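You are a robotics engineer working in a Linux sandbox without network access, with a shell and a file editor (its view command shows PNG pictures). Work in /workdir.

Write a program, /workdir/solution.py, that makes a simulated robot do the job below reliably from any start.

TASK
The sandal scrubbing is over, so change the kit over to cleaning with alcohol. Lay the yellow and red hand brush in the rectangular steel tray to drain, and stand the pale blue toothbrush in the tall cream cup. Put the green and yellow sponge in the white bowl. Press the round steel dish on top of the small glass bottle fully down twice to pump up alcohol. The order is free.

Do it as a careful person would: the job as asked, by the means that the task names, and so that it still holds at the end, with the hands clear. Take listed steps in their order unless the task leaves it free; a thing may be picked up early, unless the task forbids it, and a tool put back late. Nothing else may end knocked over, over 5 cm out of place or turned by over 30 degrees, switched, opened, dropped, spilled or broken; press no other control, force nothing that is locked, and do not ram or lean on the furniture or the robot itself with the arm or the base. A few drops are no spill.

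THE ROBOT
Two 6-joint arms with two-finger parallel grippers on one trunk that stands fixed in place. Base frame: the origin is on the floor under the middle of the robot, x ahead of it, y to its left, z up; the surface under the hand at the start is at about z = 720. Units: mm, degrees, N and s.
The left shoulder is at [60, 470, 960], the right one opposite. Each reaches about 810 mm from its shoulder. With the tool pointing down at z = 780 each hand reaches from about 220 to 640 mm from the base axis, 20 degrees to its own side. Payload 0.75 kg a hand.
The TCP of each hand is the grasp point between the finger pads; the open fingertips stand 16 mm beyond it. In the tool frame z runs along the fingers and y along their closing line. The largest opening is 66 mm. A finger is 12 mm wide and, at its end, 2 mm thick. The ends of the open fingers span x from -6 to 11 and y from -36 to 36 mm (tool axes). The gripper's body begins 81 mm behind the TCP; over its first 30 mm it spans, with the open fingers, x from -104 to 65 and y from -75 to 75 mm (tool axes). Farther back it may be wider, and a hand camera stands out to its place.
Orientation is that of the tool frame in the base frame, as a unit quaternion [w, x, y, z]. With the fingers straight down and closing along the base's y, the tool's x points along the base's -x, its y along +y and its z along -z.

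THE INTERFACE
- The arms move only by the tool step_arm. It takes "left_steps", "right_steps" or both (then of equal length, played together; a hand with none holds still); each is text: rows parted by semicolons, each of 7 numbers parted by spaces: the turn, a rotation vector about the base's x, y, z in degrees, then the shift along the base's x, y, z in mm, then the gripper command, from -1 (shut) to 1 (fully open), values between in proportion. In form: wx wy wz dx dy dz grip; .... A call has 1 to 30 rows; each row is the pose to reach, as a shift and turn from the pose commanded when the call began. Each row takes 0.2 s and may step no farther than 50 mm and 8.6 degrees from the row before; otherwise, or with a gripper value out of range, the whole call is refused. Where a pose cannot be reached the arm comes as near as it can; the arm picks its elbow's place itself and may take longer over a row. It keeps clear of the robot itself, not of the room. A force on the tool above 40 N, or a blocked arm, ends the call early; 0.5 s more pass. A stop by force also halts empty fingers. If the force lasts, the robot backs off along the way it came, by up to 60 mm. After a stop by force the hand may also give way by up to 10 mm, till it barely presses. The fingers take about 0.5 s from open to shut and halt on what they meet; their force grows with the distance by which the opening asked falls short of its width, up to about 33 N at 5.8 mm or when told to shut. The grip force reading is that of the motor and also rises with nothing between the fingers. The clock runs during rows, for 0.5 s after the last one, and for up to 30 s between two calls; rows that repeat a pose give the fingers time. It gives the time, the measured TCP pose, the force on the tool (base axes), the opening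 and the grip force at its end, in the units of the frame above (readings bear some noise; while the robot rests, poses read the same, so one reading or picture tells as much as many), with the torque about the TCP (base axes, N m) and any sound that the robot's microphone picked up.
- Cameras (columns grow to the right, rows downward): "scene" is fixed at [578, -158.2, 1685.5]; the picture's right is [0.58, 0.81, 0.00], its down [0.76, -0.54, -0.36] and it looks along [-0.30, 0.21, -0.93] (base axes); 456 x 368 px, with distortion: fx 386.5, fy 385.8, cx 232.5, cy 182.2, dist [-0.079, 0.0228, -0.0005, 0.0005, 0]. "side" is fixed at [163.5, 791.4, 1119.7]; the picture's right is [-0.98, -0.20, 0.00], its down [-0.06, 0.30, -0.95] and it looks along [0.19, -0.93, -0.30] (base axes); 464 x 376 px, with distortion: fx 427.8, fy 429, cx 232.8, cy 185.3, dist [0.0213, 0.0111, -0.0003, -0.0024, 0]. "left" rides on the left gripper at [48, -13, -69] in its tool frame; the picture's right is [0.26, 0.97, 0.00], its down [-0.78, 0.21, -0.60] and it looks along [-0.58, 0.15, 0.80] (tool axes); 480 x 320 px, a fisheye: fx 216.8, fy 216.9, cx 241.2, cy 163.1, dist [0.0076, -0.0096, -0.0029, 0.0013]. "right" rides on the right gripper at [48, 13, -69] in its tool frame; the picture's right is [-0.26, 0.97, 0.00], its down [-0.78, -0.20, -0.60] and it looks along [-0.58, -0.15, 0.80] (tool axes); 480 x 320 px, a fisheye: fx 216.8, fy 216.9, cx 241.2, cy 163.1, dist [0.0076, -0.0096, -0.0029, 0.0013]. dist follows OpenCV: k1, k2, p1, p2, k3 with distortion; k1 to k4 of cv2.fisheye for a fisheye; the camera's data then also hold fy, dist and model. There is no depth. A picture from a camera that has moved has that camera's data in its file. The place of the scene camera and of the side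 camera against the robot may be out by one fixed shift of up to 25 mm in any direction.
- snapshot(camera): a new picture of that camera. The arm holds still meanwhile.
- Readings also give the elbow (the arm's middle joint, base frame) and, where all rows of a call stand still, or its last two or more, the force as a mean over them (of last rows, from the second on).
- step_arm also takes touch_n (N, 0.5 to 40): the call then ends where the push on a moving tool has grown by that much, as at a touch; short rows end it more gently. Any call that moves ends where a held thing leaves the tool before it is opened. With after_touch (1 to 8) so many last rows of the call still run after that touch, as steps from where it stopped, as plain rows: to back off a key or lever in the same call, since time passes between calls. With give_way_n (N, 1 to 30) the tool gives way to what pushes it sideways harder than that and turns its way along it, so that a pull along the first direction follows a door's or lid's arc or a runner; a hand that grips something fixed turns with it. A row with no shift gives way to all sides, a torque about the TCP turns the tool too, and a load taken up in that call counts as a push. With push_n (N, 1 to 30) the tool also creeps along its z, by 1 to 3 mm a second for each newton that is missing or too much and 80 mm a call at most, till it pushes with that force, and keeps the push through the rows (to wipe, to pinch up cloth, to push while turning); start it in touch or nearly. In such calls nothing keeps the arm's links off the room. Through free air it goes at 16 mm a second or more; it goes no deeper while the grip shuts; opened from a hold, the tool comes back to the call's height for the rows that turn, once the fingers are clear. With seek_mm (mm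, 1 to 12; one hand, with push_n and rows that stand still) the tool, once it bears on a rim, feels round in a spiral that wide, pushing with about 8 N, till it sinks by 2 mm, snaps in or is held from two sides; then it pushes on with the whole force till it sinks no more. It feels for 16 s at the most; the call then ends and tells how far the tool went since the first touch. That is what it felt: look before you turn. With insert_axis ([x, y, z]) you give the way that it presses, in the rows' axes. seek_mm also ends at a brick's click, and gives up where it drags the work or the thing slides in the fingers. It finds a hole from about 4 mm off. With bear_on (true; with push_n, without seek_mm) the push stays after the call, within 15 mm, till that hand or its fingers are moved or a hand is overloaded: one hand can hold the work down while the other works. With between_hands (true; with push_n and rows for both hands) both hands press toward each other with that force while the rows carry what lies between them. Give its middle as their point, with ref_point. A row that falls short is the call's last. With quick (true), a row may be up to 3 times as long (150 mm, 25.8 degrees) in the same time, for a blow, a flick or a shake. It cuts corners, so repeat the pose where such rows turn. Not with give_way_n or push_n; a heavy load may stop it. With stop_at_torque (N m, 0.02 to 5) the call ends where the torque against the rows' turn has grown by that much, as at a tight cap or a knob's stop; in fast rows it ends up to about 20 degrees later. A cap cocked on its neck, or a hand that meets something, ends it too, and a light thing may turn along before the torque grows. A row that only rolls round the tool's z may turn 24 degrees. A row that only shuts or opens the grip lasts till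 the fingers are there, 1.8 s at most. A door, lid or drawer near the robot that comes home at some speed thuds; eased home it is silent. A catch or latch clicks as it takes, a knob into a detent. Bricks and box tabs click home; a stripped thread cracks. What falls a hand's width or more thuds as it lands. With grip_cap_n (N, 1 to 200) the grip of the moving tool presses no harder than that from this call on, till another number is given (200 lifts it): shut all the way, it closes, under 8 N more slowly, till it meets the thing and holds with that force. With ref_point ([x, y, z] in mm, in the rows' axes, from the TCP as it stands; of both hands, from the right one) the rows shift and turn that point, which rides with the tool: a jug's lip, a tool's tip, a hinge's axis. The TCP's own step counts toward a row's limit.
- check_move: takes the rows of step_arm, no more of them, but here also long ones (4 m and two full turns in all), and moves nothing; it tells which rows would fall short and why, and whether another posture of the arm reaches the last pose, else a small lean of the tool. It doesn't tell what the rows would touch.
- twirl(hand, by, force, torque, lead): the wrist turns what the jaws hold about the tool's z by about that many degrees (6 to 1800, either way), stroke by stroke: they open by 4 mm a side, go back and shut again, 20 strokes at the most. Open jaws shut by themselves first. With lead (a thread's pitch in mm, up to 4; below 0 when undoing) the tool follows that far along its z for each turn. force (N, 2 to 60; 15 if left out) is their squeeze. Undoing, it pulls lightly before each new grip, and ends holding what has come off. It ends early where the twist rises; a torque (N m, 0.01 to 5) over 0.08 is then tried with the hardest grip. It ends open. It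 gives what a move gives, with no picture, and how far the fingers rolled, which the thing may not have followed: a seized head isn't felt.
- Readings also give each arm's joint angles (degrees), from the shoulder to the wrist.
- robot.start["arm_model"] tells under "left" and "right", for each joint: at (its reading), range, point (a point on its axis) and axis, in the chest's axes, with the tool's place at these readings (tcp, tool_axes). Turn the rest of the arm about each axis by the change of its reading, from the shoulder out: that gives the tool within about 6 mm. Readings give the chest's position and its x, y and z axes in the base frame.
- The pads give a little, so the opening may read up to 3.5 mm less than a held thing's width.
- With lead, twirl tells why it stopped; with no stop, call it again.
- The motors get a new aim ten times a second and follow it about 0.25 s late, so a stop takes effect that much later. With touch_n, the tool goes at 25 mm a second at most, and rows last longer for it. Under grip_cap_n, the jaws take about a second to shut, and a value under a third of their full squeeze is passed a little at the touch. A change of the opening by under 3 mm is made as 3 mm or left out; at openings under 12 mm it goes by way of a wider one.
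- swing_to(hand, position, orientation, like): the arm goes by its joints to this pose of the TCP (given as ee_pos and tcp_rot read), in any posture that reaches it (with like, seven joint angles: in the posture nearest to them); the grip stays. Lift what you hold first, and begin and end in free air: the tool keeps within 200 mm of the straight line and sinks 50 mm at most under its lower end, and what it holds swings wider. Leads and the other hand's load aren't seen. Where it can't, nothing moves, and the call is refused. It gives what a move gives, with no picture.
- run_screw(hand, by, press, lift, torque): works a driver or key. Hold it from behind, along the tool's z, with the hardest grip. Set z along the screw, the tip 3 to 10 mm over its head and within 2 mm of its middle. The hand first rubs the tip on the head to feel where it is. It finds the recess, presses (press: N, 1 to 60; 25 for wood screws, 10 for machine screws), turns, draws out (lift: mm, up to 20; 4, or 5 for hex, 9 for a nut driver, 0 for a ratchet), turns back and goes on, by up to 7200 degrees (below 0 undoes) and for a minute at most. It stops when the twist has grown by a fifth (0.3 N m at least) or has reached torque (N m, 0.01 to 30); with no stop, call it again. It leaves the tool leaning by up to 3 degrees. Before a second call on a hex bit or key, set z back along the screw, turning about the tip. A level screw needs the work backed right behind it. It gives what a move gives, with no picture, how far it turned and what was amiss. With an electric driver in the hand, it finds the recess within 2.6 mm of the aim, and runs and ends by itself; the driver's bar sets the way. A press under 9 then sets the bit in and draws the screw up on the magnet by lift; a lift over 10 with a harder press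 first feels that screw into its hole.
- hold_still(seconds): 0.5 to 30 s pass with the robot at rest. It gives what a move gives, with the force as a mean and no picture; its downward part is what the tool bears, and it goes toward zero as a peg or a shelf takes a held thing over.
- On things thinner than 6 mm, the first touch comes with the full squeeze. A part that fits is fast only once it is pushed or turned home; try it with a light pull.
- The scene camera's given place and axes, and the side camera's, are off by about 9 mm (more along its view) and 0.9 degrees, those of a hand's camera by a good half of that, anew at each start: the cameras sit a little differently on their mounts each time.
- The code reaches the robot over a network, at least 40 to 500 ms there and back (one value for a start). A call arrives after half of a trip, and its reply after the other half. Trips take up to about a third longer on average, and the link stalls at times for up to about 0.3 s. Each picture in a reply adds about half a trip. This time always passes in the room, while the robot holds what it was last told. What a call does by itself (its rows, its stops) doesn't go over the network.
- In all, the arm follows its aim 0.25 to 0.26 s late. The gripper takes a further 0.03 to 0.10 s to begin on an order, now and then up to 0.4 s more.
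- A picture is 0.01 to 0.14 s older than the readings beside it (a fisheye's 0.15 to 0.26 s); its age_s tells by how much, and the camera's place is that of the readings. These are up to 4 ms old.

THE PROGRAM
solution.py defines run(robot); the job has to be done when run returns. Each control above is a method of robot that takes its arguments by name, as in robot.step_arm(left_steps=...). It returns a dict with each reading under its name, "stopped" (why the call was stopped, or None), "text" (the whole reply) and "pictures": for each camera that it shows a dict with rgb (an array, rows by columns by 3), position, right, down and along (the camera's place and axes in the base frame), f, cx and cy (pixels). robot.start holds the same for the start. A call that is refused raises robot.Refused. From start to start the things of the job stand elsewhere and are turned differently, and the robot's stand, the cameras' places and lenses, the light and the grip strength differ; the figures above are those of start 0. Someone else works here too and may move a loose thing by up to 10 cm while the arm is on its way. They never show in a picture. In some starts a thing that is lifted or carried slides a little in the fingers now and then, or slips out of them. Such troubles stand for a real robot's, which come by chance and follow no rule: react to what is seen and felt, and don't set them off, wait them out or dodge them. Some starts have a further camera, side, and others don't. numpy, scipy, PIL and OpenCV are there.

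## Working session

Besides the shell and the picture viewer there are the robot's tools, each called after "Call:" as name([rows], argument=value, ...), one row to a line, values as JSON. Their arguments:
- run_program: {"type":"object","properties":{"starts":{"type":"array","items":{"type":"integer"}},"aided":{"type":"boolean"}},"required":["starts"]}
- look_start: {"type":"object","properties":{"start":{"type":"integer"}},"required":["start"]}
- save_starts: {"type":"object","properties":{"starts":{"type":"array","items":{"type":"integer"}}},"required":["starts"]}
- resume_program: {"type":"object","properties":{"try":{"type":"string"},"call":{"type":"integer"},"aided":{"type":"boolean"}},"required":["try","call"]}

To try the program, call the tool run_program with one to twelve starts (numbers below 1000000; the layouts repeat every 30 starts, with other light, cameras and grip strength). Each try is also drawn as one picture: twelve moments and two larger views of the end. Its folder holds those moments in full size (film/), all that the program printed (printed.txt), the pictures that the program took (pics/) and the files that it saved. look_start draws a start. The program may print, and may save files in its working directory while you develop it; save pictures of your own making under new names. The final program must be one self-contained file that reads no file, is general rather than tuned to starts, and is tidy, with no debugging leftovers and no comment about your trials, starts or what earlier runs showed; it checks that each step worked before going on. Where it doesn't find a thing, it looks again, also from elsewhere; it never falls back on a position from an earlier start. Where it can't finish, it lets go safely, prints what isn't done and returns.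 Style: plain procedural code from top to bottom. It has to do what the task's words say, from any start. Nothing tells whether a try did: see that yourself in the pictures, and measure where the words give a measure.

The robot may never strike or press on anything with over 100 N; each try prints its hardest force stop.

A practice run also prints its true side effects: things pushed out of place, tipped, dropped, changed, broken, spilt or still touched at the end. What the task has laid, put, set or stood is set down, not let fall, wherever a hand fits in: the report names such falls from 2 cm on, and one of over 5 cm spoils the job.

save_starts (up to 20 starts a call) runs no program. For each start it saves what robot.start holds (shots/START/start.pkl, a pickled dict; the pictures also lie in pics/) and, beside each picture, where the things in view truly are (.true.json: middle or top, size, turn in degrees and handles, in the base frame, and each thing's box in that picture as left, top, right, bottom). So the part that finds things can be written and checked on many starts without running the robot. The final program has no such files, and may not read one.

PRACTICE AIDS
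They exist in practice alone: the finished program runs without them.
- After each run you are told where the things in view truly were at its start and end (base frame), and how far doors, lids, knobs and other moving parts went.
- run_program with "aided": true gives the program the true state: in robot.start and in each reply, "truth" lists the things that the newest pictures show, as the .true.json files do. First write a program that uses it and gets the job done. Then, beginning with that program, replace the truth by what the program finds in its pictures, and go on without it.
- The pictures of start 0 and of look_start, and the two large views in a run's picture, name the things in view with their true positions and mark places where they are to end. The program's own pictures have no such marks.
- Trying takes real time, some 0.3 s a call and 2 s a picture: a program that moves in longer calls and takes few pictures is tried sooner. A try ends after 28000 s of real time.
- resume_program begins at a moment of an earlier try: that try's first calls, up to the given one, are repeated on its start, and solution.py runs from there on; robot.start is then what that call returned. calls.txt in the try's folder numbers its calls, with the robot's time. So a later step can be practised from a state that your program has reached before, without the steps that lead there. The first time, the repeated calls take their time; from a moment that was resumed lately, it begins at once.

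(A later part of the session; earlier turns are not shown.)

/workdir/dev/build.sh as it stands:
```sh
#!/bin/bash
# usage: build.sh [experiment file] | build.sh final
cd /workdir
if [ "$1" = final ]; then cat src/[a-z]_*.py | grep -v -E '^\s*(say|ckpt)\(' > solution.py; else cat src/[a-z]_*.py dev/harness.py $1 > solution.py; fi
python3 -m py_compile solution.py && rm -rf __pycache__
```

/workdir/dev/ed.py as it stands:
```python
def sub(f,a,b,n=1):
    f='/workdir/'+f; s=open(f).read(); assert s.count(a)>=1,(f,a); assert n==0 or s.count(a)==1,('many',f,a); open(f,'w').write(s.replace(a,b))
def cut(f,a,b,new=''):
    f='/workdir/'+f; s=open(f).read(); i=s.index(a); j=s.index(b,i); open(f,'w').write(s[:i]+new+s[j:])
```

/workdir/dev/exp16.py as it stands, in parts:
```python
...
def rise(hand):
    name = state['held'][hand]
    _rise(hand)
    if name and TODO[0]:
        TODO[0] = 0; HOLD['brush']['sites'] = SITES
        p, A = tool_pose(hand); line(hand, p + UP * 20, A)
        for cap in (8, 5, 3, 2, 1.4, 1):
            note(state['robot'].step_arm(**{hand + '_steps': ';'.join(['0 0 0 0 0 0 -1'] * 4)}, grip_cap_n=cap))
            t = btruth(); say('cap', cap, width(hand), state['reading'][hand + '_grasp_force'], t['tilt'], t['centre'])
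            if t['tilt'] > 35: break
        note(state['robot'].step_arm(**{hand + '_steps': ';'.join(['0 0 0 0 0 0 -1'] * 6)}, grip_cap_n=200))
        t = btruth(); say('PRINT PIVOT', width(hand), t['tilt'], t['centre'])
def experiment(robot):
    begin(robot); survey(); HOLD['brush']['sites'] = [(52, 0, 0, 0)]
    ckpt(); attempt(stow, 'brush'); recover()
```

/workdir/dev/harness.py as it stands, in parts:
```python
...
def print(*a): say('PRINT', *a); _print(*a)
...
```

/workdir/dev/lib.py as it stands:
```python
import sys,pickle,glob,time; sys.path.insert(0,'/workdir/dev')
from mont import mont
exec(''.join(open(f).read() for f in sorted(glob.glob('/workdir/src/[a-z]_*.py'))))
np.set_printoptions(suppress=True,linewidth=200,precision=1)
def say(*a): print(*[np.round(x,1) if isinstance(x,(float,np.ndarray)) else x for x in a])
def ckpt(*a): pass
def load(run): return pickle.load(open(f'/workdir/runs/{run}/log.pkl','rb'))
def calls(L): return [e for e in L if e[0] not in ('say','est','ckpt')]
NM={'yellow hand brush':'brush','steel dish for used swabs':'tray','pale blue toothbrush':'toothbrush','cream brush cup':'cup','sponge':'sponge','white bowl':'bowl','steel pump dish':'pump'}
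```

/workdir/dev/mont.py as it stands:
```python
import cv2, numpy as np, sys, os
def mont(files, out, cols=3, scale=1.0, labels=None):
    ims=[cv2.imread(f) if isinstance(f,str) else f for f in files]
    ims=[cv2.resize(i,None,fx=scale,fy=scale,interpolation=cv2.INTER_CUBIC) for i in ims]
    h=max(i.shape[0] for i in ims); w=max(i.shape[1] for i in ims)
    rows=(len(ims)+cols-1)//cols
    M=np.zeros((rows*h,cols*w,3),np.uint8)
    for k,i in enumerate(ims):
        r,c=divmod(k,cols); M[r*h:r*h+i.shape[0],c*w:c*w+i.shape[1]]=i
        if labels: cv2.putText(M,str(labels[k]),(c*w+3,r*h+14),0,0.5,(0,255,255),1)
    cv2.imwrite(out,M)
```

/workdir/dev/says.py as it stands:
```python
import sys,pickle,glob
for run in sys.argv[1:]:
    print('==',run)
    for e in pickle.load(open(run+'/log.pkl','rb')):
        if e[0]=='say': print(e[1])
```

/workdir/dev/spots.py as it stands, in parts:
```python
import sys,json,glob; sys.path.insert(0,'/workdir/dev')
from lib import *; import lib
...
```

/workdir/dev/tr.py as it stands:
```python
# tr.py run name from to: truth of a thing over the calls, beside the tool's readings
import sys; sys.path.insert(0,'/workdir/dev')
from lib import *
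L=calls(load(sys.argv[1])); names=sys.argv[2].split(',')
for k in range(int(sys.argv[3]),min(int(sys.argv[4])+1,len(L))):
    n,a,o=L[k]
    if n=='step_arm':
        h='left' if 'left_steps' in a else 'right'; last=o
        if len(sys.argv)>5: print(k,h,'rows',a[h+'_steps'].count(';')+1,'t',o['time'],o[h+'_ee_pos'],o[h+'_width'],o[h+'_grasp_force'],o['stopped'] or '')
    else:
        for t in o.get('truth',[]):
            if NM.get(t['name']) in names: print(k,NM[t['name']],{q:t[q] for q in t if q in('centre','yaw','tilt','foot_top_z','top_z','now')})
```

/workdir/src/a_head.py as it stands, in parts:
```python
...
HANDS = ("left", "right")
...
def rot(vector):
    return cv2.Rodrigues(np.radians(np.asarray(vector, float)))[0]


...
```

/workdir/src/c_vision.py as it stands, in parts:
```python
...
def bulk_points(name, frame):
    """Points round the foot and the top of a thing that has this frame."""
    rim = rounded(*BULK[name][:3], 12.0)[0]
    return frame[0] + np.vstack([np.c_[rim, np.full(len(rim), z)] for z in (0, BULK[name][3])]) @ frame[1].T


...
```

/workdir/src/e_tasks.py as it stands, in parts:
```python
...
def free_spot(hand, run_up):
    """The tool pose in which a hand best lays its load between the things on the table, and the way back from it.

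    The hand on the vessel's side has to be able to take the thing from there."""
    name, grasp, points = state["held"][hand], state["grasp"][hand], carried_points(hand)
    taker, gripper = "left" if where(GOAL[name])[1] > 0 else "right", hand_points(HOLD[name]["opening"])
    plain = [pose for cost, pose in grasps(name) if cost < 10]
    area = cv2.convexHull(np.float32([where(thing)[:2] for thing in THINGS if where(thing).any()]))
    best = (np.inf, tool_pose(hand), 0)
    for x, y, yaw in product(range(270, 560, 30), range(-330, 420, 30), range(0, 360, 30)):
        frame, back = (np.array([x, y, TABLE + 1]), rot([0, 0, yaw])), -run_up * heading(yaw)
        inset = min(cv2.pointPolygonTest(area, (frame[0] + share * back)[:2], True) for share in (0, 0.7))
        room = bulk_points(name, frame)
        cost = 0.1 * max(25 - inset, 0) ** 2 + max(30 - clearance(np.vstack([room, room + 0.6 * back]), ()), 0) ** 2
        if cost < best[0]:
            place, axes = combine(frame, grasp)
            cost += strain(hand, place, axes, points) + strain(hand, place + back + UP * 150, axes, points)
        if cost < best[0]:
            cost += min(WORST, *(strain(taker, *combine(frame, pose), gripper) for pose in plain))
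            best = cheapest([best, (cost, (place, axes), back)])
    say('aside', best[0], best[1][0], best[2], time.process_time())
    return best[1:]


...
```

```bash
cd /workdir && sed -i 's/for share in (0, 0.7))/for share in (0, 0.75))/; s/room + 0.6 \* back/room + 0.4 * back/' src/e_tasks.py && python3 - <<'EOF'
import sys; sys.path.insert(0,'/workdir/dev')
from ed import *
sub('dev/exp16.py',"(8, 5, 3, 2, 1.4, 1):","(3, 2, 1.4, 1, 1.01, 1.02, 1.03):")
sub('dev/exp16.py',"""['0 0 0 0 0 0 -1'] * 4)}, grip_cap_n=cap))""","""['0 0 0 0 0 0 -1'] * 2 + ['0 0 0 0 0 %d -1' % (max(cap - 1, 0) * 1500 if cap < 1.1 else 0), '0 0 0 0 0 0 -1'])}, grip_cap_n=cap))""")
sub('dev/exp16.py',"(52, 0, 0, 0)","(58, 0, 0, 0)")
EOF
dev/build.sh dev/exp16.py
```

```text
(no output)
```

Call:
run_program(starts=[93,92,94,96,97,101,102,104], aided=true)

```text
start 93: the program ran to its end; ended at 256 s after 125 calls; force stops 0; side effects: none; picture: runs/035_start93/film.png
truly, at the start (base frame, mm): yellow hand brush middle [455.0, 229.0, 732.0], turned 93.0 degrees; steel dish for used swabs middle [376.0, 393.0, 729.0], turned 86.0 degrees; pale blue toothbrush middle [376.0, 157.0, 727.0], turned 66.0 degrees; cream brush cup middle [540.0, 217.0, 768.0], turned 95.0 degrees; sponge middle [373.0, -144.0, 736.0]; white bowl middle [508.0, 16.0, 750.0], turned -34.0 degrees; steel pump dish middle [430.0, -240.0, 815.0], slid to -0.0 (shut 0.0, open 6.0); steel pump collar middle [430.0, -240.0, 768.0], turned -90.0 degrees; glass pump bottle middle [430.0, -240.0, 760.0], turned -90.0 degrees; nail brush middle [570.0, -250.0, 737.0], turned -90.0 degrees
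truly, at the end (base frame, mm): yellow hand brush middle [376.0, 370.0, 738.0], turned 88.0 degrees; steel dish for used swabs middle [376.0, 393.0, 729.0], turned 86.0 degrees; pale blue toothbrush middle [376.0, 157.0, 727.0], turned 66.0 degrees; cream brush cup middle [540.0, 217.0, 768.0], turned 95.0 degrees; sponge middle [373.0, -144.0, 736.0]; white bowl middle [508.0, 16.0, 750.0], turned -34.0 degrees; steel pump dish middle [430.0, -240.0, 815.0], slid to -0.0 (shut 0.0, open 6.0); steel pump collar middle [430.0, -240.0, 768.0], turned -90.0 degrees; glass pump bottle middle [430.0, -240.0, 760.0], turned -90.0 degrees; nail brush middle [570.0, -250.0, 737.0], turned -90.0 degrees
truly, parts that move: steel pump dish slides from 0 (shut) to 6 (open) mm: -0 at the start, -0 to -0 on the way, -0 at the end; right box flap turns from -25 (shut) to 165 (open) degrees: -0.3 at the start, -0.3 to -0.3 on the way, -0.3 at the end
the brush has turned in the fingers
the brush slipped out of the fingers
the brush was not lying on its bristles

start 92: the program ran to its end; ended at 133 s after 70 calls; force stops 0; side effects: none; picture: runs/035_start92/film.png
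truly, at the start (base frame, mm): yellow hand brush middle [340.0, 130.0, 732.0], turned 0.0 degrees; steel dish for used swabs middle [310.0, 242.0, 729.0], turned 71.0 degrees; pale blue toothbrush middle [339.0, 26.0, 727.0], turned -127.0 degrees; cream brush cup middle [506.0, 192.0, 768.0], turned 55.0 degrees; sponge middle [351.0, -170.0, 736.0]; white bowl middle [478.0, -127.0, 750.0], turned 84.0 degrees; steel pump dish middle [380.0, -290.0, 815.0], slid to -0.0 (shut 0.0, open 6.0); steel pump collar middle [380.0, -290.0, 768.0], turned -90.0 degrees; glass pump bottle middle [380.0, -290.0, 760.0], turned -90.0 degrees; nail brush middle [520.0, -300.0, 737.0], turned -90.0 degrees
truly, at the end (base frame, mm): yellow hand brush middle [321.0, 262.0, 738.0], turned -108.0 degrees; steel dish for used swabs middle [310.0, 242.0, 729.0], turned 71.0 degrees; pale blue toothbrush middle [339.0, 26.0, 727.0], turned -127.0 degrees; cream brush cup middle [506.0, 192.0, 768.0], turned 55.0 degrees; sponge middle [351.0, -170.0, 736.0]; white bowl middle [478.0, -127.0, 750.0], turned 84.0 degrees; steel pump dish middle [380.0, -290.0, 815.0], slid to -0.0 (shut 0.0, open 6.0); steel pump collar middle [380.0, -290.0, 768.0], turned -90.0 degrees; glass pump bottle middle [380.0, -290.0, 760.0], turned -90.0 degrees; nail brush middle [520.0, -300.0, 737.0], turned -90.0 degrees
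truly, parts that move: steel pump dish slides from 0 (shut) to 6 (open) mm: -0 at the start, -0 to -0 on the way, -0 at the end

start 94: the program ran to its end; ended at 224 s after 104 calls; force stops 0; side effects: none; picture: runs/035_start94/film.png
truly, at the start (base frame, mm): yellow hand brush middle [305.0, 235.0, 732.0], turned 86.0 degrees; steel dish for used swabs middle [494.0, 341.0, 729.0], turned -3.0 degrees; pale blue toothbrush middle [424.0, 40.0, 727.0], turned -86.0 degrees; cream brush cup middle [502.0, 115.0, 768.0], turned 59.0 degrees; sponge middle [361.0, -107.0, 736.0]; white bowl middle [548.0, -112.0, 750.0], turned -171.0 degrees; steel pump dish middle [430.0, -240.0, 815.0], slid to -0.0 (shut 0.0, open 6.0); steel pump collar middle [430.0, -240.0, 768.0], turned -90.0 degrees; glass pump bottle middle [430.0, -240.0, 760.0], turned -90.0 degrees
truly, at the end (base frame, mm): yellow hand brush middle [470.0, 342.0, 738.0], turned -4.0 degrees; steel dish for used swabs middle [494.0, 341.0, 729.0], turned -4.0 degrees; pale blue toothbrush middle [424.0, 40.0, 727.0], turned -86.0 degrees; cream brush cup middle [502.0, 115.0, 768.0], turned 59.0 degrees; sponge middle [361.0, -107.0, 736.0]; white bowl middle [548.0, -112.0, 750.0], turned -171.0 degrees; steel pump dish middle [430.0, -240.0, 815.0], slid to -0.0 (shut 0.0, open 6.0); steel pump collar middle [430.0, -240.0, 768.0], turned -90.0 degrees; glass pump bottle middle [430.0, -240.0, 760.0], turned -90.0 degrees; black right sandal middle [766.0, 110.0, 760.0], turned 136.0 degrees; nail brush middle [570.0, -250.0, 737.0], turned -90.0 degrees; white pail lid middle [525.0, 435.0, 487.0], turned -90.0 degrees
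truly, parts that move: steel pump dish slides from 0 (shut) to 6 (open) mm: -0 at the start, -0 to -0 on the way, -0 at the end; right box flap turns from -25 (shut) to 165 (open) degrees: -0.3 at the start, -0.3 to -0.3 on the way, -0.3 at the end
the brush has turned in the fingers

start 96: the program ran to its end; ended at 127 s after 69 calls; force stops 0; side effects: none; picture: runs/035_start96/film.png
truly, at the start (base frame, mm): yellow hand brush middle [332.0, 44.0, 732.0], turned 165.0 degrees; steel dish for used swabs middle [366.0, 394.0, 729.0], turned -40.0 degrees; pale blue toothbrush middle [376.0, 234.0, 727.0], turned 21.0 degrees; cream brush cup middle [494.0, 85.0, 768.0], turned -93.0 degrees; sponge middle [292.0, -172.0, 736.0]; white bowl middle [487.0, -108.0, 750.0], turned 4.0 degrees; steel pump dish middle [380.0, -240.0, 815.0], slid to -0.0 (shut 0.0, open 6.0); steel pump collar middle [380.0, -240.0, 768.0], turned -90.0 degrees; glass pump bottle middle [380.0, -240.0, 760.0], turned -90.0 degrees; nail brush middle [520.0, -250.0, 737.0], turned -90.0 degrees; black right sandal middle [716.0, 109.0, 760.0], turned 136.0 degrees
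truly, at the end (base frame, mm): yellow hand brush middle [385.0, 379.0, 738.0], turned 140.0 degrees; steel dish for used swabs middle [366.0, 394.0, 729.0], turned -40.0 degrees; pale blue toothbrush middle [376.0, 234.0, 727.0], turned 21.0 degrees; cream brush cup middle [494.0, 85.0, 768.0], turned -93.0 degrees; sponge middle [292.0, -172.0, 736.0]; white bowl middle [487.0, -108.0, 750.0], turned 4.0 degrees; steel pump dish middle [380.0, -240.0, 815.0], slid to -0.0 (shut 0.0, open 6.0); steel pump collar middle [380.0, -240.0, 768.0], turned -90.0 degrees; glass pump bottle middle [380.0, -240.0, 760.0], turned -90.0 degrees; nail brush middle [520.0, -250.0, 737.0], turned -90.0 degrees; white pail lid middle [475.0, 435.0, 487.0], turned -90.0 degrees
truly, parts that move: steel pump dish slides from 0 (shut) to 6 (open) mm: -0 at the start, -0 to -0 on the way, -0 at the end; right box flap turns from -25 (shut) to 165 (open) degrees: -0.3 at the start, -0.3 to -0.3 on the way, -0.3 at the end

start 97: the program ran to its end; ended at 165 s after 90 calls; force stops 0; side effects: none; picture: runs/035_start97/film.png
truly, at the start (base frame, mm): yellow hand brush middle [314.0, 162.0, 732.0], turned -144.0 degrees; steel dish for used swabs middle [295.0, 334.0, 729.0], turned -2.0 degrees; pale blue toothbrush middle [373.0, 72.0, 727.0], turned 7.0 degrees; cream brush cup middle [504.0, 201.0, 768.0], turned -122.0 degrees; sponge middle [323.0, -130.0, 736.0]; white bowl middle [461.0, -82.0, 750.0], turned 94.0 degrees; steel pump dish middle [380.0, -290.0, 815.0], slid to -0.0 (shut 0.0, open 6.0); steel pump collar middle [380.0, -290.0, 768.0], turned -90.0 degrees; glass pump bottle middle [380.0, -290.0, 760.0], turned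 -90.0 degrees; nail brush middle [520.0, -300.0, 737.0], turned -90.0 degrees
truly, at the end (base frame, mm): yellow hand brush middle [318.0, 333.0, 738.0], turned 178.0 degrees; steel dish for used swabs middle [295.0, 334.0, 729.0], turned -2.0 degrees; pale blue toothbrush middle [373.0, 72.0, 727.0], turned 7.0 degrees; cream brush cup middle [504.0, 201.0, 768.0], turned -122.0 degrees; sponge middle [323.0, -130.0, 736.0]; white bowl middle [461.0, -82.0, 750.0], turned 94.0 degrees; steel pump dish middle [380.0, -290.0, 815.0], slid to -0.0 (shut 0.0, open 6.0); steel pump collar middle [380.0, -290.0, 768.0], turned -90.0 degrees; glass pump bottle middle [380.0, -290.0, 760.0], turned -90.0 degrees; nail brush middle [520.0, -300.0, 737.0], turned -90.0 degrees
truly, parts that move: steel pump dish slides from 0 (shut) to 6 (open) mm: -0 at the start, -0 to -0 on the way, -0 at the end; right box flap turns from -25 (shut) to 165 (open) degrees: -0.3 at the start, -0.3 to -0.3 on the way, -0.3 at the end
the brush has turned in the fingers

start 101: the program ran to its end; ended at 113 s after 73 calls; force stops 0; side effects: none; picture: runs/035_start101/film.png
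truly, at the start (base frame, mm): yellow hand brush middle [322.0, 62.0, 732.0], turned 7.0 degrees; steel dish for used swabs middle [429.0, 233.0, 729.0], turned 174.0 degrees; pale blue toothbrush middle [318.0, 0.0, 727.0], turned -3.0 degrees; cream brush cup middle [506.0, 12.0, 768.0], turned -18.0 degrees; sponge middle [315.0, -61.0, 736.0]; white bowl middle [502.0, -228.0, 750.0], turned 8.0 degrees; steel pump dish middle [380.0, -340.0, 815.0], slid to -0.0 (shut 0.0, open 6.0); steel pump collar middle [380.0, -340.0, 768.0], turned -90.0 degrees; glass pump bottle middle [380.0, -340.0, 760.0], turned -90.0 degrees; nail brush middle [520.0, -350.0, 737.0], turned -90.0 degrees
truly, at the end (base frame, mm): yellow hand brush middle [399.0, 238.0, 738.0], turned -7.0 degrees; steel dish for used swabs middle [429.0, 233.0, 729.0], turned 173.0 degrees; pale blue toothbrush middle [318.0, 0.0, 727.0], turned -3.0 degrees; cream brush cup middle [506.0, 12.0, 768.0], turned -18.0 degrees; sponge middle [315.0, -61.0, 736.0]; white bowl middle [502.0, -228.0, 750.0], turned 8.0 degrees; steel pump dish middle [380.0, -340.0, 815.0], slid to -0.0 (shut 0.0, open 6.0); steel pump collar middle [380.0, -340.0, 768.0], turned -90.0 degrees; glass pump bottle middle [380.0, -340.0, 760.0], turned -90.0 degrees; nail brush middle [520.0, -350.0, 737.0], turned -90.0 degrees; black right sandal middle [716.0, 10.0, 760.0], turned 136.0 degrees; white pail lid middle [475.0, 335.0, 487.0], turned -90.0 degrees
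truly, parts that move: steel pump dish slides from 0 (shut) to 6 (open) mm: -0 at the start, -0 to -0 on the way, -0 at the end; right box flap turns from -25 (shut) to 165 (open) degrees: -0.3 at the start, -0.3 to -0.3 on the way, -0.3 at the end

start 102: the program ran to its end; ended at 186 s after 98 calls; force stops 0; side effects: none; picture: runs/035_start102/film.png
truly, at the start (base frame, mm): yellow hand brush middle [390.0, 180.0, 732.0], turned 0.0 degrees; steel dish for used swabs middle [508.0, 304.0, 729.0], turned 175.0 degrees; pale blue toothbrush middle [443.0, 64.0, 727.0], turned -106.0 degrees; cream brush cup middle [540.0, 175.0, 768.0], turned 152.0 degrees; sponge middle [335.0, -24.0, 736.0]; white bowl middle [566.0, -126.0, 750.0], turned 171.0 degrees; steel pump dish middle [430.0, -240.0, 815.0], slid to -0.0 (shut 0.0, open 6.0); steel pump collar middle [430.0, -240.0, 768.0], turned -90.0 degrees; glass pump bottle middle [430.0, -240.0, 760.0], turned -90.0 degrees; nail brush middle [570.0, -250.0, 737.0], turned -90.0 degrees
truly, at the end (base frame, mm): yellow hand brush middle [531.0, 301.0, 738.0], turned 174.0 degrees; steel dish for used swabs middle [508.0, 304.0, 729.0], turned 175.0 degrees; pale blue toothbrush middle [443.0, 64.0, 727.0], turned -106.0 degrees; cream brush cup middle [540.0, 175.0, 768.0], turned 152.0 degrees; sponge middle [335.0, -24.0, 736.0]; white bowl middle [566.0, -126.0, 750.0], turned 171.0 degrees; steel pump dish middle [430.0, -240.0, 815.0], slid to -0.0 (shut 0.0, open 6.0); steel pump collar middle [430.0, -240.0, 768.0], turned -90.0 degrees; glass pump bottle middle [430.0, -240.0, 760.0], turned -90.0 degrees; black right sandal middle [766.0, 110.0, 760.0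], turned 136.0 degrees; nail brush middle [570.0, -250.0, 737.0], turned -90.0 degrees; white pail lid middle [525.0, 435.0, 487.0], turned -90.0 degrees
truly, parts that move: steel pump dish slides from 0 (shut) to 6 (open) mm: -0 at the start, -0 to -0 on the way, -0 at the end; right box flap turns from -25 (shut) to 165 (open) degrees: -0.3 at the start, -0.3 to -0.3 on the way, -0.3 at the end
the brush has turned in the fingers

start 104: the program ran to its end; ended at 136 s after 79 calls; force stops 0; side effects: hand brush was dropped, not set down; picture: runs/035_start104/film.png
truly, at the start (base frame, mm): yellow hand brush middle [340.0, 130.0, 732.0], turned 0.0 degrees; steel dish for used swabs middle [357.0, 244.0, 729.0], turned 145.0 degrees; pale blue toothbrush middle [329.0, 29.0, 727.0], turned -46.0 degrees; cream brush cup middle [516.0, 156.0, 768.0], turned -123.0 degrees; sponge middle [329.0, -178.0, 736.0]; white bowl middle [504.0, -45.0, 750.0], turned -92.0 degrees; steel pump dish middle [380.0, -290.0, 815.0], slid to -0.0 (shut 0.0, open 6.0); steel pump collar middle [380.0, -290.0, 768.0], turned -90.0 degrees; glass pump bottle middle [380.0, -290.0, 760.0], turned -90.0 degrees
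truly, at the end (base frame, mm): yellow hand brush middle [535.0, 73.0, 732.0], turned 2.0 degrees; steel dish for used swabs middle [357.0, 244.0, 729.0], turned 145.0 degrees; pale blue toothbrush middle [329.0, 29.0, 727.0], turned -46.0 degrees; cream brush cup middle [516.0, 156.0, 768.0], turned -123.0 degrees; sponge middle [329.0, -178.0, 736.0]; white bowl middle [504.0, -45.0, 750.0], turned -92.0 degrees; steel pump dish middle [380.0, -290.0, 815.0], slid to -0.0 (shut 0.0, open 6.0); black right sandal middle [718.0, 60.0, 760.0], turned 136.0 degrees; steel pump collar middle [380.0, -290.0, 768.0], turned -90.0 degrees; glass pump bottle middle [380.0, -290.0, 760.0], turned -90.0 degrees; nail brush middle [520.0, -300.0, 737.0], turned -90.0 degrees; clear swab tub middle [885.0, 192.0, 755.0], turned -90.0 degrees
truly, parts that move: steel pump dish slides from 0 (shut) to 6 (open) mm: -0 at the start, -0 to -0 on the way, -0 at the end
the brush is not where it was
the brush has turned in the fingers
the brush slipped out of the fingers
no hand can take the brush
no hand can take the brush
no hand can take the brush
```

```bash
cd /workdir && for s in 93 94 97 102 104 101 92 96; do python3 dev/says.py runs/035_start$s | grep -E '==|PRINT|aside|held|SOUND|STOP|plan|ROLL' | tr '\n' ';' | cut -c1-900; echo; done; python3 dev/tr.py 035_start104 brush 40 70 v; python3 dev/tr.py 035_start93 brush 36 60 v
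```

```text
== runs/035_start93;[17] plan brush left 1.6 [58.   0.   2.5] [ 0. 10.  0.];[37] STOPPED stopped in row 4 (left hand): the held thing left the tool; the commanded pose is now the measured one;[40] PRINT PIVOT 0.0 178 [448.0, 292.0, 731.0];[41] held 0.2;[41] PRINT the brush has turned in the fingers;[42] PRINT the brush slipped out of the fingers;[45] plan brush left 1.0 [12.   0.   2.5] [  0. -10.   0.];[60] ROLL 180;[73] aside 2.2 [395.2  47.1 739.9] [0. 0. 0.] 31.2;[82] PRINT the brush was not lying on its bristles;[90] plan brush left 0.8 [12.   0.   1.5] [0. 0. 0.];[105] held 0.8;[107] held 0.8;[110] held 0.8;[114] held 0.8;[118] held 0.8;

== runs/035_start94;[17] plan brush left 0.6 [58.   0.   1.5] [  0.   0. 180.];[49] PRINT PIVOT 28.7 76 [308.0, 275.0, 836.0];[50] held 0.2;[50] PRINT the brush has turned in the fingers;[51] aside 0.0 [313.2 153.  738.5] [147.2  85.   -0. ] 21.1;[68] plan brush left 0.1 [12.   0.   1.5] [0. 0. 0.];[84] held 0.8;[87] held 0.9;[91] held 0.9;[94] held 0.9;[97] held 0.9;

== runs/035_start97;[17] plan brush left 4.3 [58.   0.   3.6] [-31.3  -0.  177.3];[39] PRINT PIVOT 29.1 51 [299.0, 148.0, 833.0];[40] held 0.3;[40] PRINT the brush has turned in the fingers;[41] aside 42.9 [414.4 282.2 738.2] [ -85.  -147.2   -0. ] 17.8;[56] plan brush left 10.1 [12.   0.   4.5] [-46.6  -0.  173.9];[71] held 0.9;[73] held 0.9;[76] held 0.9;[80] held 0.9;[83] held 0.9;

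== runs/035_start102;[17] plan brush left 23.4 [58.   0.   3.6] [-31.3  -0.  177.3];[42] PRINT PIVOT 29.4 71 [424.0, 183.0, 829.0];[43] held 0.1;[43] PRINT the brush has turned in the fingers;[44] aside 183.8 [335.6  77.8 738.2] [ 85.  147.2  -0. ] 23.0;[61] plan brush left 0.1 [12.   0.   1.5] [  0.   0. 180.];[77] held 0.8;[79] held 0.9;[83] held 0.9;[87] held 0.9;[91] held 0.9;

== runs/035_start104;[17] plan brush left 9.7 [58.   0.   2.5] [  0. -10.   0.];[26] PRINT the brush is not where it was;[32] plan brush left 58.1 [58.   0.   7.2] [-46.1  -9.  172.1];[53] STOPPED stopped in row 4 (left hand): the held thing left the tool; the commanded pose is now the measured one;[64] PRINT PIVOT 0.0 0 [535.0, 73.0, 732.0];[65] held 0.2;[65] PRINT the brush has turned in the fingers;[66] PRINT the brush slipped out of the fingers;[71] PRINT no hand can take the brush;[75] PRINT no hand can take the brush;[79] PRINT no hand can take the brush;

== runs/035_start101;[17] plan brush left 0.2 [58.   0.   1.5] [0. 0. 0.];[50] PRINT PIVOT 28.3 1 [327.0, 56.0, 887.0];[51] held 0.9;[53] held 0.9;[57] held 0.9;[61] held 0.9;[66] held 0.9;

== runs/035_start92;[17] plan brush left 58.4 [58.   0.   5.3] [ 15.6   9.4 178.6];[51] PRINT PIVOT 29.6 2 [346.0, 123.0, 886.0];[52] held 0.7;[55] held 0.7;[57] held 0.7;[59] held 0.7;[63] held 0.7;

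== runs/035_start96;[17] plan brush left 1.1 [58.   0.   2.5] [-15.7  -0.  179.3];[49] PRINT PIVOT 28.6 1 [336.0, 41.0, 883.0];[50] held 0.8;[52] held 0.8;[56] held 0.8;[58] held 0.8;[62] held 0.8;

40 left rows 4 t 77.2 [471.1, 78.3, 782.4] 52.2 0.1 
41 left rows 4 t 78.6 [470.4, 77.2, 780.5] 52.2 0.1 
42 brush {'centre': [431.0, 91.0, 732.0], 'yaw': 3.0, 'tilt': 0, 'foot_top_z': [720.0, 744.0]}
43 left rows 5 t 80.4 [468.7, 78.1, 743.6] 52.2 0.0 
44 left rows 4 t 81.8 [470.2, 77.1, 743.8] 52.2 0.0 
45 brush {'centre': [431.0, 91.0, 732.0], 'yaw': 3.0, 'tilt': 0, 'foot_top_z': [720.0, 744.0]}
46 left rows 9 t 85.1 [470.9, 76.5, 743.5] 30.7 33.0 
47 left rows 8 t 87.2 [474.5, 74.1, 869.4] 30.7 32.9 
48 left rows 4 t 88.6 [474.7, 74.2, 888.3] 30.7 33.1 
49 left rows 4 t 90.0 [474.8, 74.8, 889.0] 31.4 4.4 
50 brush {'centre': [432.0, 86.0, 874.0], 'yaw': 2.0, 'tilt': 2, 'foot_top_z': [859.0, 889.0]}
51 left rows 4 t 91.5 [474.8, 74.6, 889.6] 31.4 4.8 
52 brush {'centre': [433.0, 85.0, 875.0], 'yaw': 2.0, 'tilt': 2, 'foot_top_z': [860.0, 889.0]}
53 left rows 4 t 93.8 [475.5, 74.5, 890.8] 15.9 0.0 stopped in row 4 (left hand): the held thing left the tool; the commanded pose is now the measured one
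54 brush {'centre': [535.0, 73.0, 732.0], 'yaw': 2.0, 'tilt': 0, 'foot_top_z': [720.0, 744.0]}
55 left rows 4 t 95.3 [475.7, 74.6, 890.9] 0.0 18.7 
56 brush {'centre': [535.0, 73.0, 732.0], 'yaw': 2.0, 'tilt': 0, 'foot_top_z': [720.0, 744.0]}
57 left rows 4 t 96.7 [475.9, 74.5, 892.2] 0.0 18.8 
58 brush {'centre': [535.0, 73.0, 732.0], 'yaw': 2.0, 'tilt': 0, 'foot_top_z': [720.0, 744.0]}
59 left rows 4 t 98.2 [476.2, 73.3, 894.1] 0.0 18.4 
60 brush {'centre': [535.0, 73.0, 732.0], 'yaw': 2.0, 'tilt': 0, 'foot_top_z': [720.0, 744.0]}
61 left rows 4 t 99.6 [476.7, 72.3, 896.9] 0.0 19.0 
62 brush {'centre': [535.0, 73.0, 732.0], 'yaw': 2.0, 'tilt': 0, 'foot_top_z': [720.0, 744.0]}
63 left rows 6 t 101.5 [477.0, 72.6, 895.9] 0.0 18.7 
64 brush {'centre': [535.0, 73.0, 732.0], 'yaw': 2.0, 'tilt': 0, 'foot_top_z': [720.0, 744.0]}
65 brush {'centre': [535.0, 73.0, 732.0], 'yaw': 2.0, 'tilt': 0, 'foot_top_z': [720.0, 744.0]}
66 left rows 8 t 103.8 [479.0, 73.0, 995.4] 0.0 18.9 
67 left rows 6 t 105.6 [478.5, 72.8, 995.3] 65.9 0.1 
68 left rows 29 t 112.0 [346.2, 248.1, 928.5] 65.9 0.2 
69 brush {'centre': [535.0, 73.0, 732.0], 'yaw': 2.0, 'tilt': 0, 'foot_top_z': [720.0, 744.0]}
70 left rows 9 t 116.8 [449.6, 101.5, 917.4] 65.9 0.1 
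36 brush {'centre': [453.0, 228.0, 874.0], 'yaw': 92.0, 'tilt': 0, 'foot_top_z': [862.0, 887.0]}
37 left rows 4 t 73.0 [451.0, 295.0, 877.7] 12.5 0.0 stopped in row 4 (left hand): the held thing left the tool; the commanded pose is now the measured one
38 brush {'centre': [448.0, 292.0, 731.0], 'yaw': -83.0, 'tilt': 178, 'foot_top_z': [716.0, 746.0]}
39 left rows 6 t 75.2 [451.1, 294.9, 877.7] 0.0 12.0 
40 brush {'centre': [448.0, 292.0, 731.0], 'yaw': -83.0, 'tilt': 178, 'foot_top_z': [716.0, 746.0]}
41 brush {'centre': [448.0, 292.0, 731.0], 'yaw': -83.0, 'tilt': 178, 'foot_top_z': [716.0, 746.0]}
42 left rows 8 t 78.0 [453.6, 294.2, 992.1] 0.0 12.2 
43 left rows 6 t 79.9 [453.9, 294.4, 992.5] 65.8 0.1 
44 left rows 18 t 84.2 [366.7, 399.3, 925.0] 65.8 0.0 
45 brush {'centre': [448.0, 292.0, 731.0], 'yaw': -83.0, 'tilt': 178, 'foot_top_z': [716.0, 746.0]}
46 left rows 6 t 89.1 [366.5, 399.8, 924.9] 51.7 0.1 
47 left rows 16 t 93.0 [445.1, 283.9, 856.2] 51.7 0.0 
48 left rows 4 t 94.5 [444.8, 281.1, 846.5] 51.7 0.1 
49 brush {'centre': [448.0, 292.0, 731.0], 'yaw': -83.0, 'tilt': 178, 'foot_top_z': [716.0, 746.0]}
50 left rows 5 t 97.9 [447.8, 283.2, 799.4] 51.7 0.0 
51 left rows 4 t 99.4 [445.6, 281.5, 796.8] 51.7 0.1 
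52 brush {'centre': [448.0, 292.0, 731.0], 'yaw': -83.0, 'tilt': 178, 'foot_top_z': [716.0, 746.0]}
53 left rows 4 t 102.5 [446.3, 282.9, 774.0] 51.7 0.1 
54 left rows 4 t 104.0 [447.6, 280.9, 773.9] 51.7 0.1 
55 brush {'centre': [448.0, 292.0, 731.0], 'yaw': -83.0, 'tilt': 178, 'foot_top_z': [716.0, 746.0]}
56 left rows 5 t 107.2 [445.0, 279.8, 737.9] 51.7 0.0 
57 left rows 4 t 108.7 [445.4, 279.5, 738.0] 51.7 0.1 
58 left rows 4 t 110.2 [448.0, 278.9, 738.1] 51.7 0.1 
59 left rows 9 t 112.7 [447.9, 278.9, 738.0] 29.7 28.8 
60 left rows 9 t 115.2 [448.8, 279.9, 860.8] 29.7 28.5 
```

View /workdir/runs/035_start104/film.png

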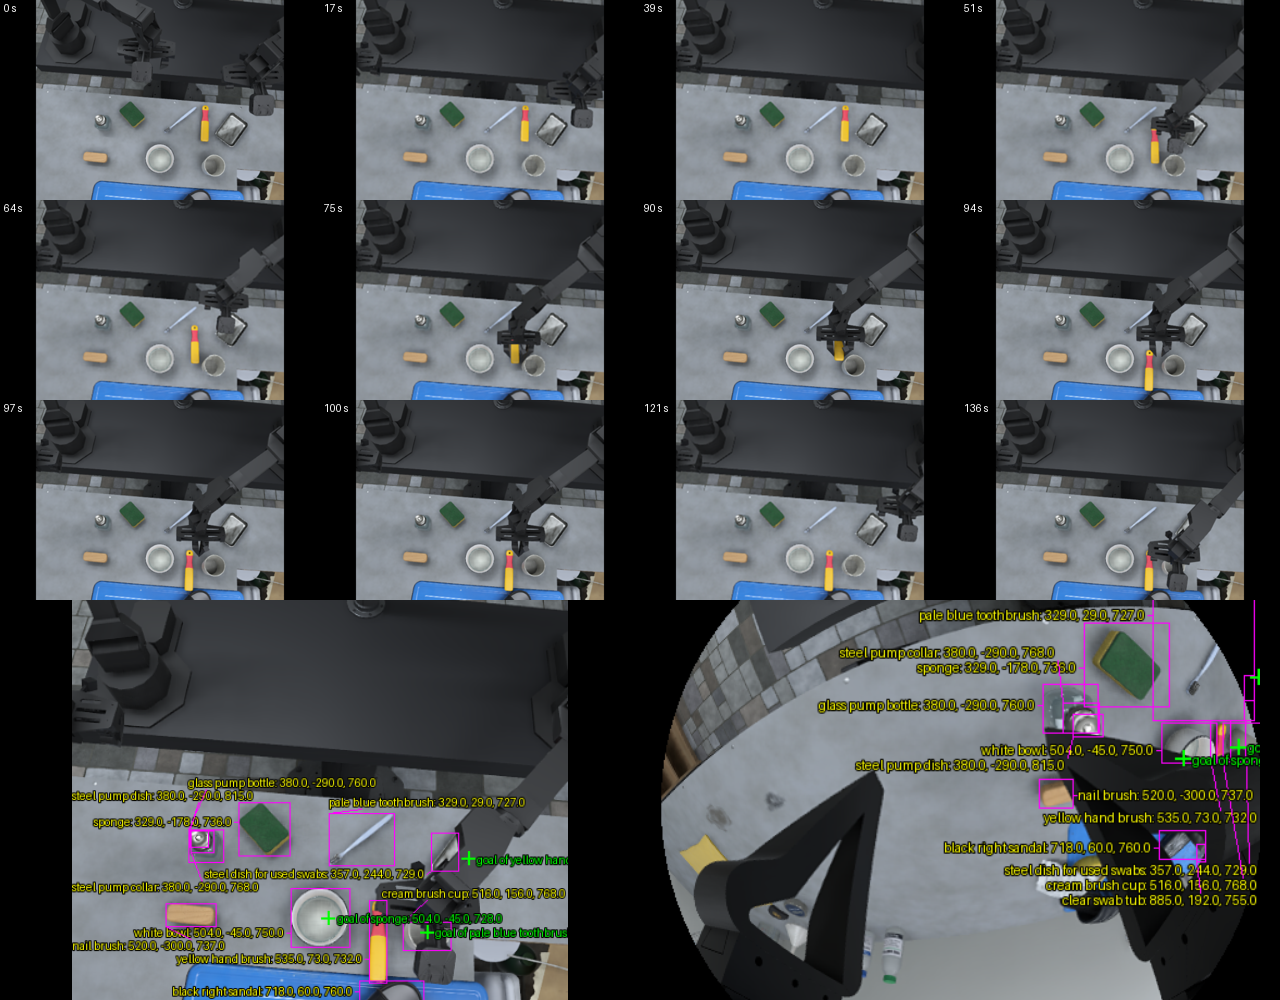

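```bash
cd /workdir && cat > dev/moves.py <<'EOF'
import sys; sys.path.insert(0,'/workdir/dev')
from lib import *
for run in sorted(glob.glob('/workdir/runs/0*')):
    try: L=pickle.load(open(run+'/log.pkl','rb'))
    except Exception: continue
    P={}; touched=set(); k=0
    for e in L:
        if e[0]=='est' and e[1] in HANDS: touched|=set(e[2].get('held',{}).values())
        if e[0]=='say' and ' width ' in e[1]: touched.add(cur) if 'cur' in dir() else None
        if e[0]=='say' and ' plan ' in e[1]: cur=e[1].split()[2]
        if e[0] in('say','est','ckpt'): continue
        k+=1
        for t in e[2].get('truth',[]):
            n=NM.get(t['name'])
            if not n: continue
            p=np.r_[t['centre'][:2],t.get('yaw',0)]
            if n in P and n not in touched and np.linalg.norm((p-P[n])[:2])>15:
                pts=bulk_points(n,(np.r_[p[:2],720],rot([0,0,p[2]])))[:,:2]
                gaps={o:cdist(pts,bulk_points(o,(np.r_[q[:2],720],rot([0,0,q[2]])))[:,:2]).min() for o,q in P.items() if o!=n and o not in touched}
                o=min(gaps,key=gaps.get)
                print(run[14:],k,n,P[n],p-P[n],round(np.linalg.norm((p-P[n])[:2])),o,round(gaps[o]))
            P[n]=p
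EOF
python3 dev/moves.py
```

```text
Traceback (most recent call last):
  File "/workdir/dev/moves.py", line 13, in <module>
    for t in e[2].get('truth',[]):
             ~^^^
IndexError: tuple index out of range
```

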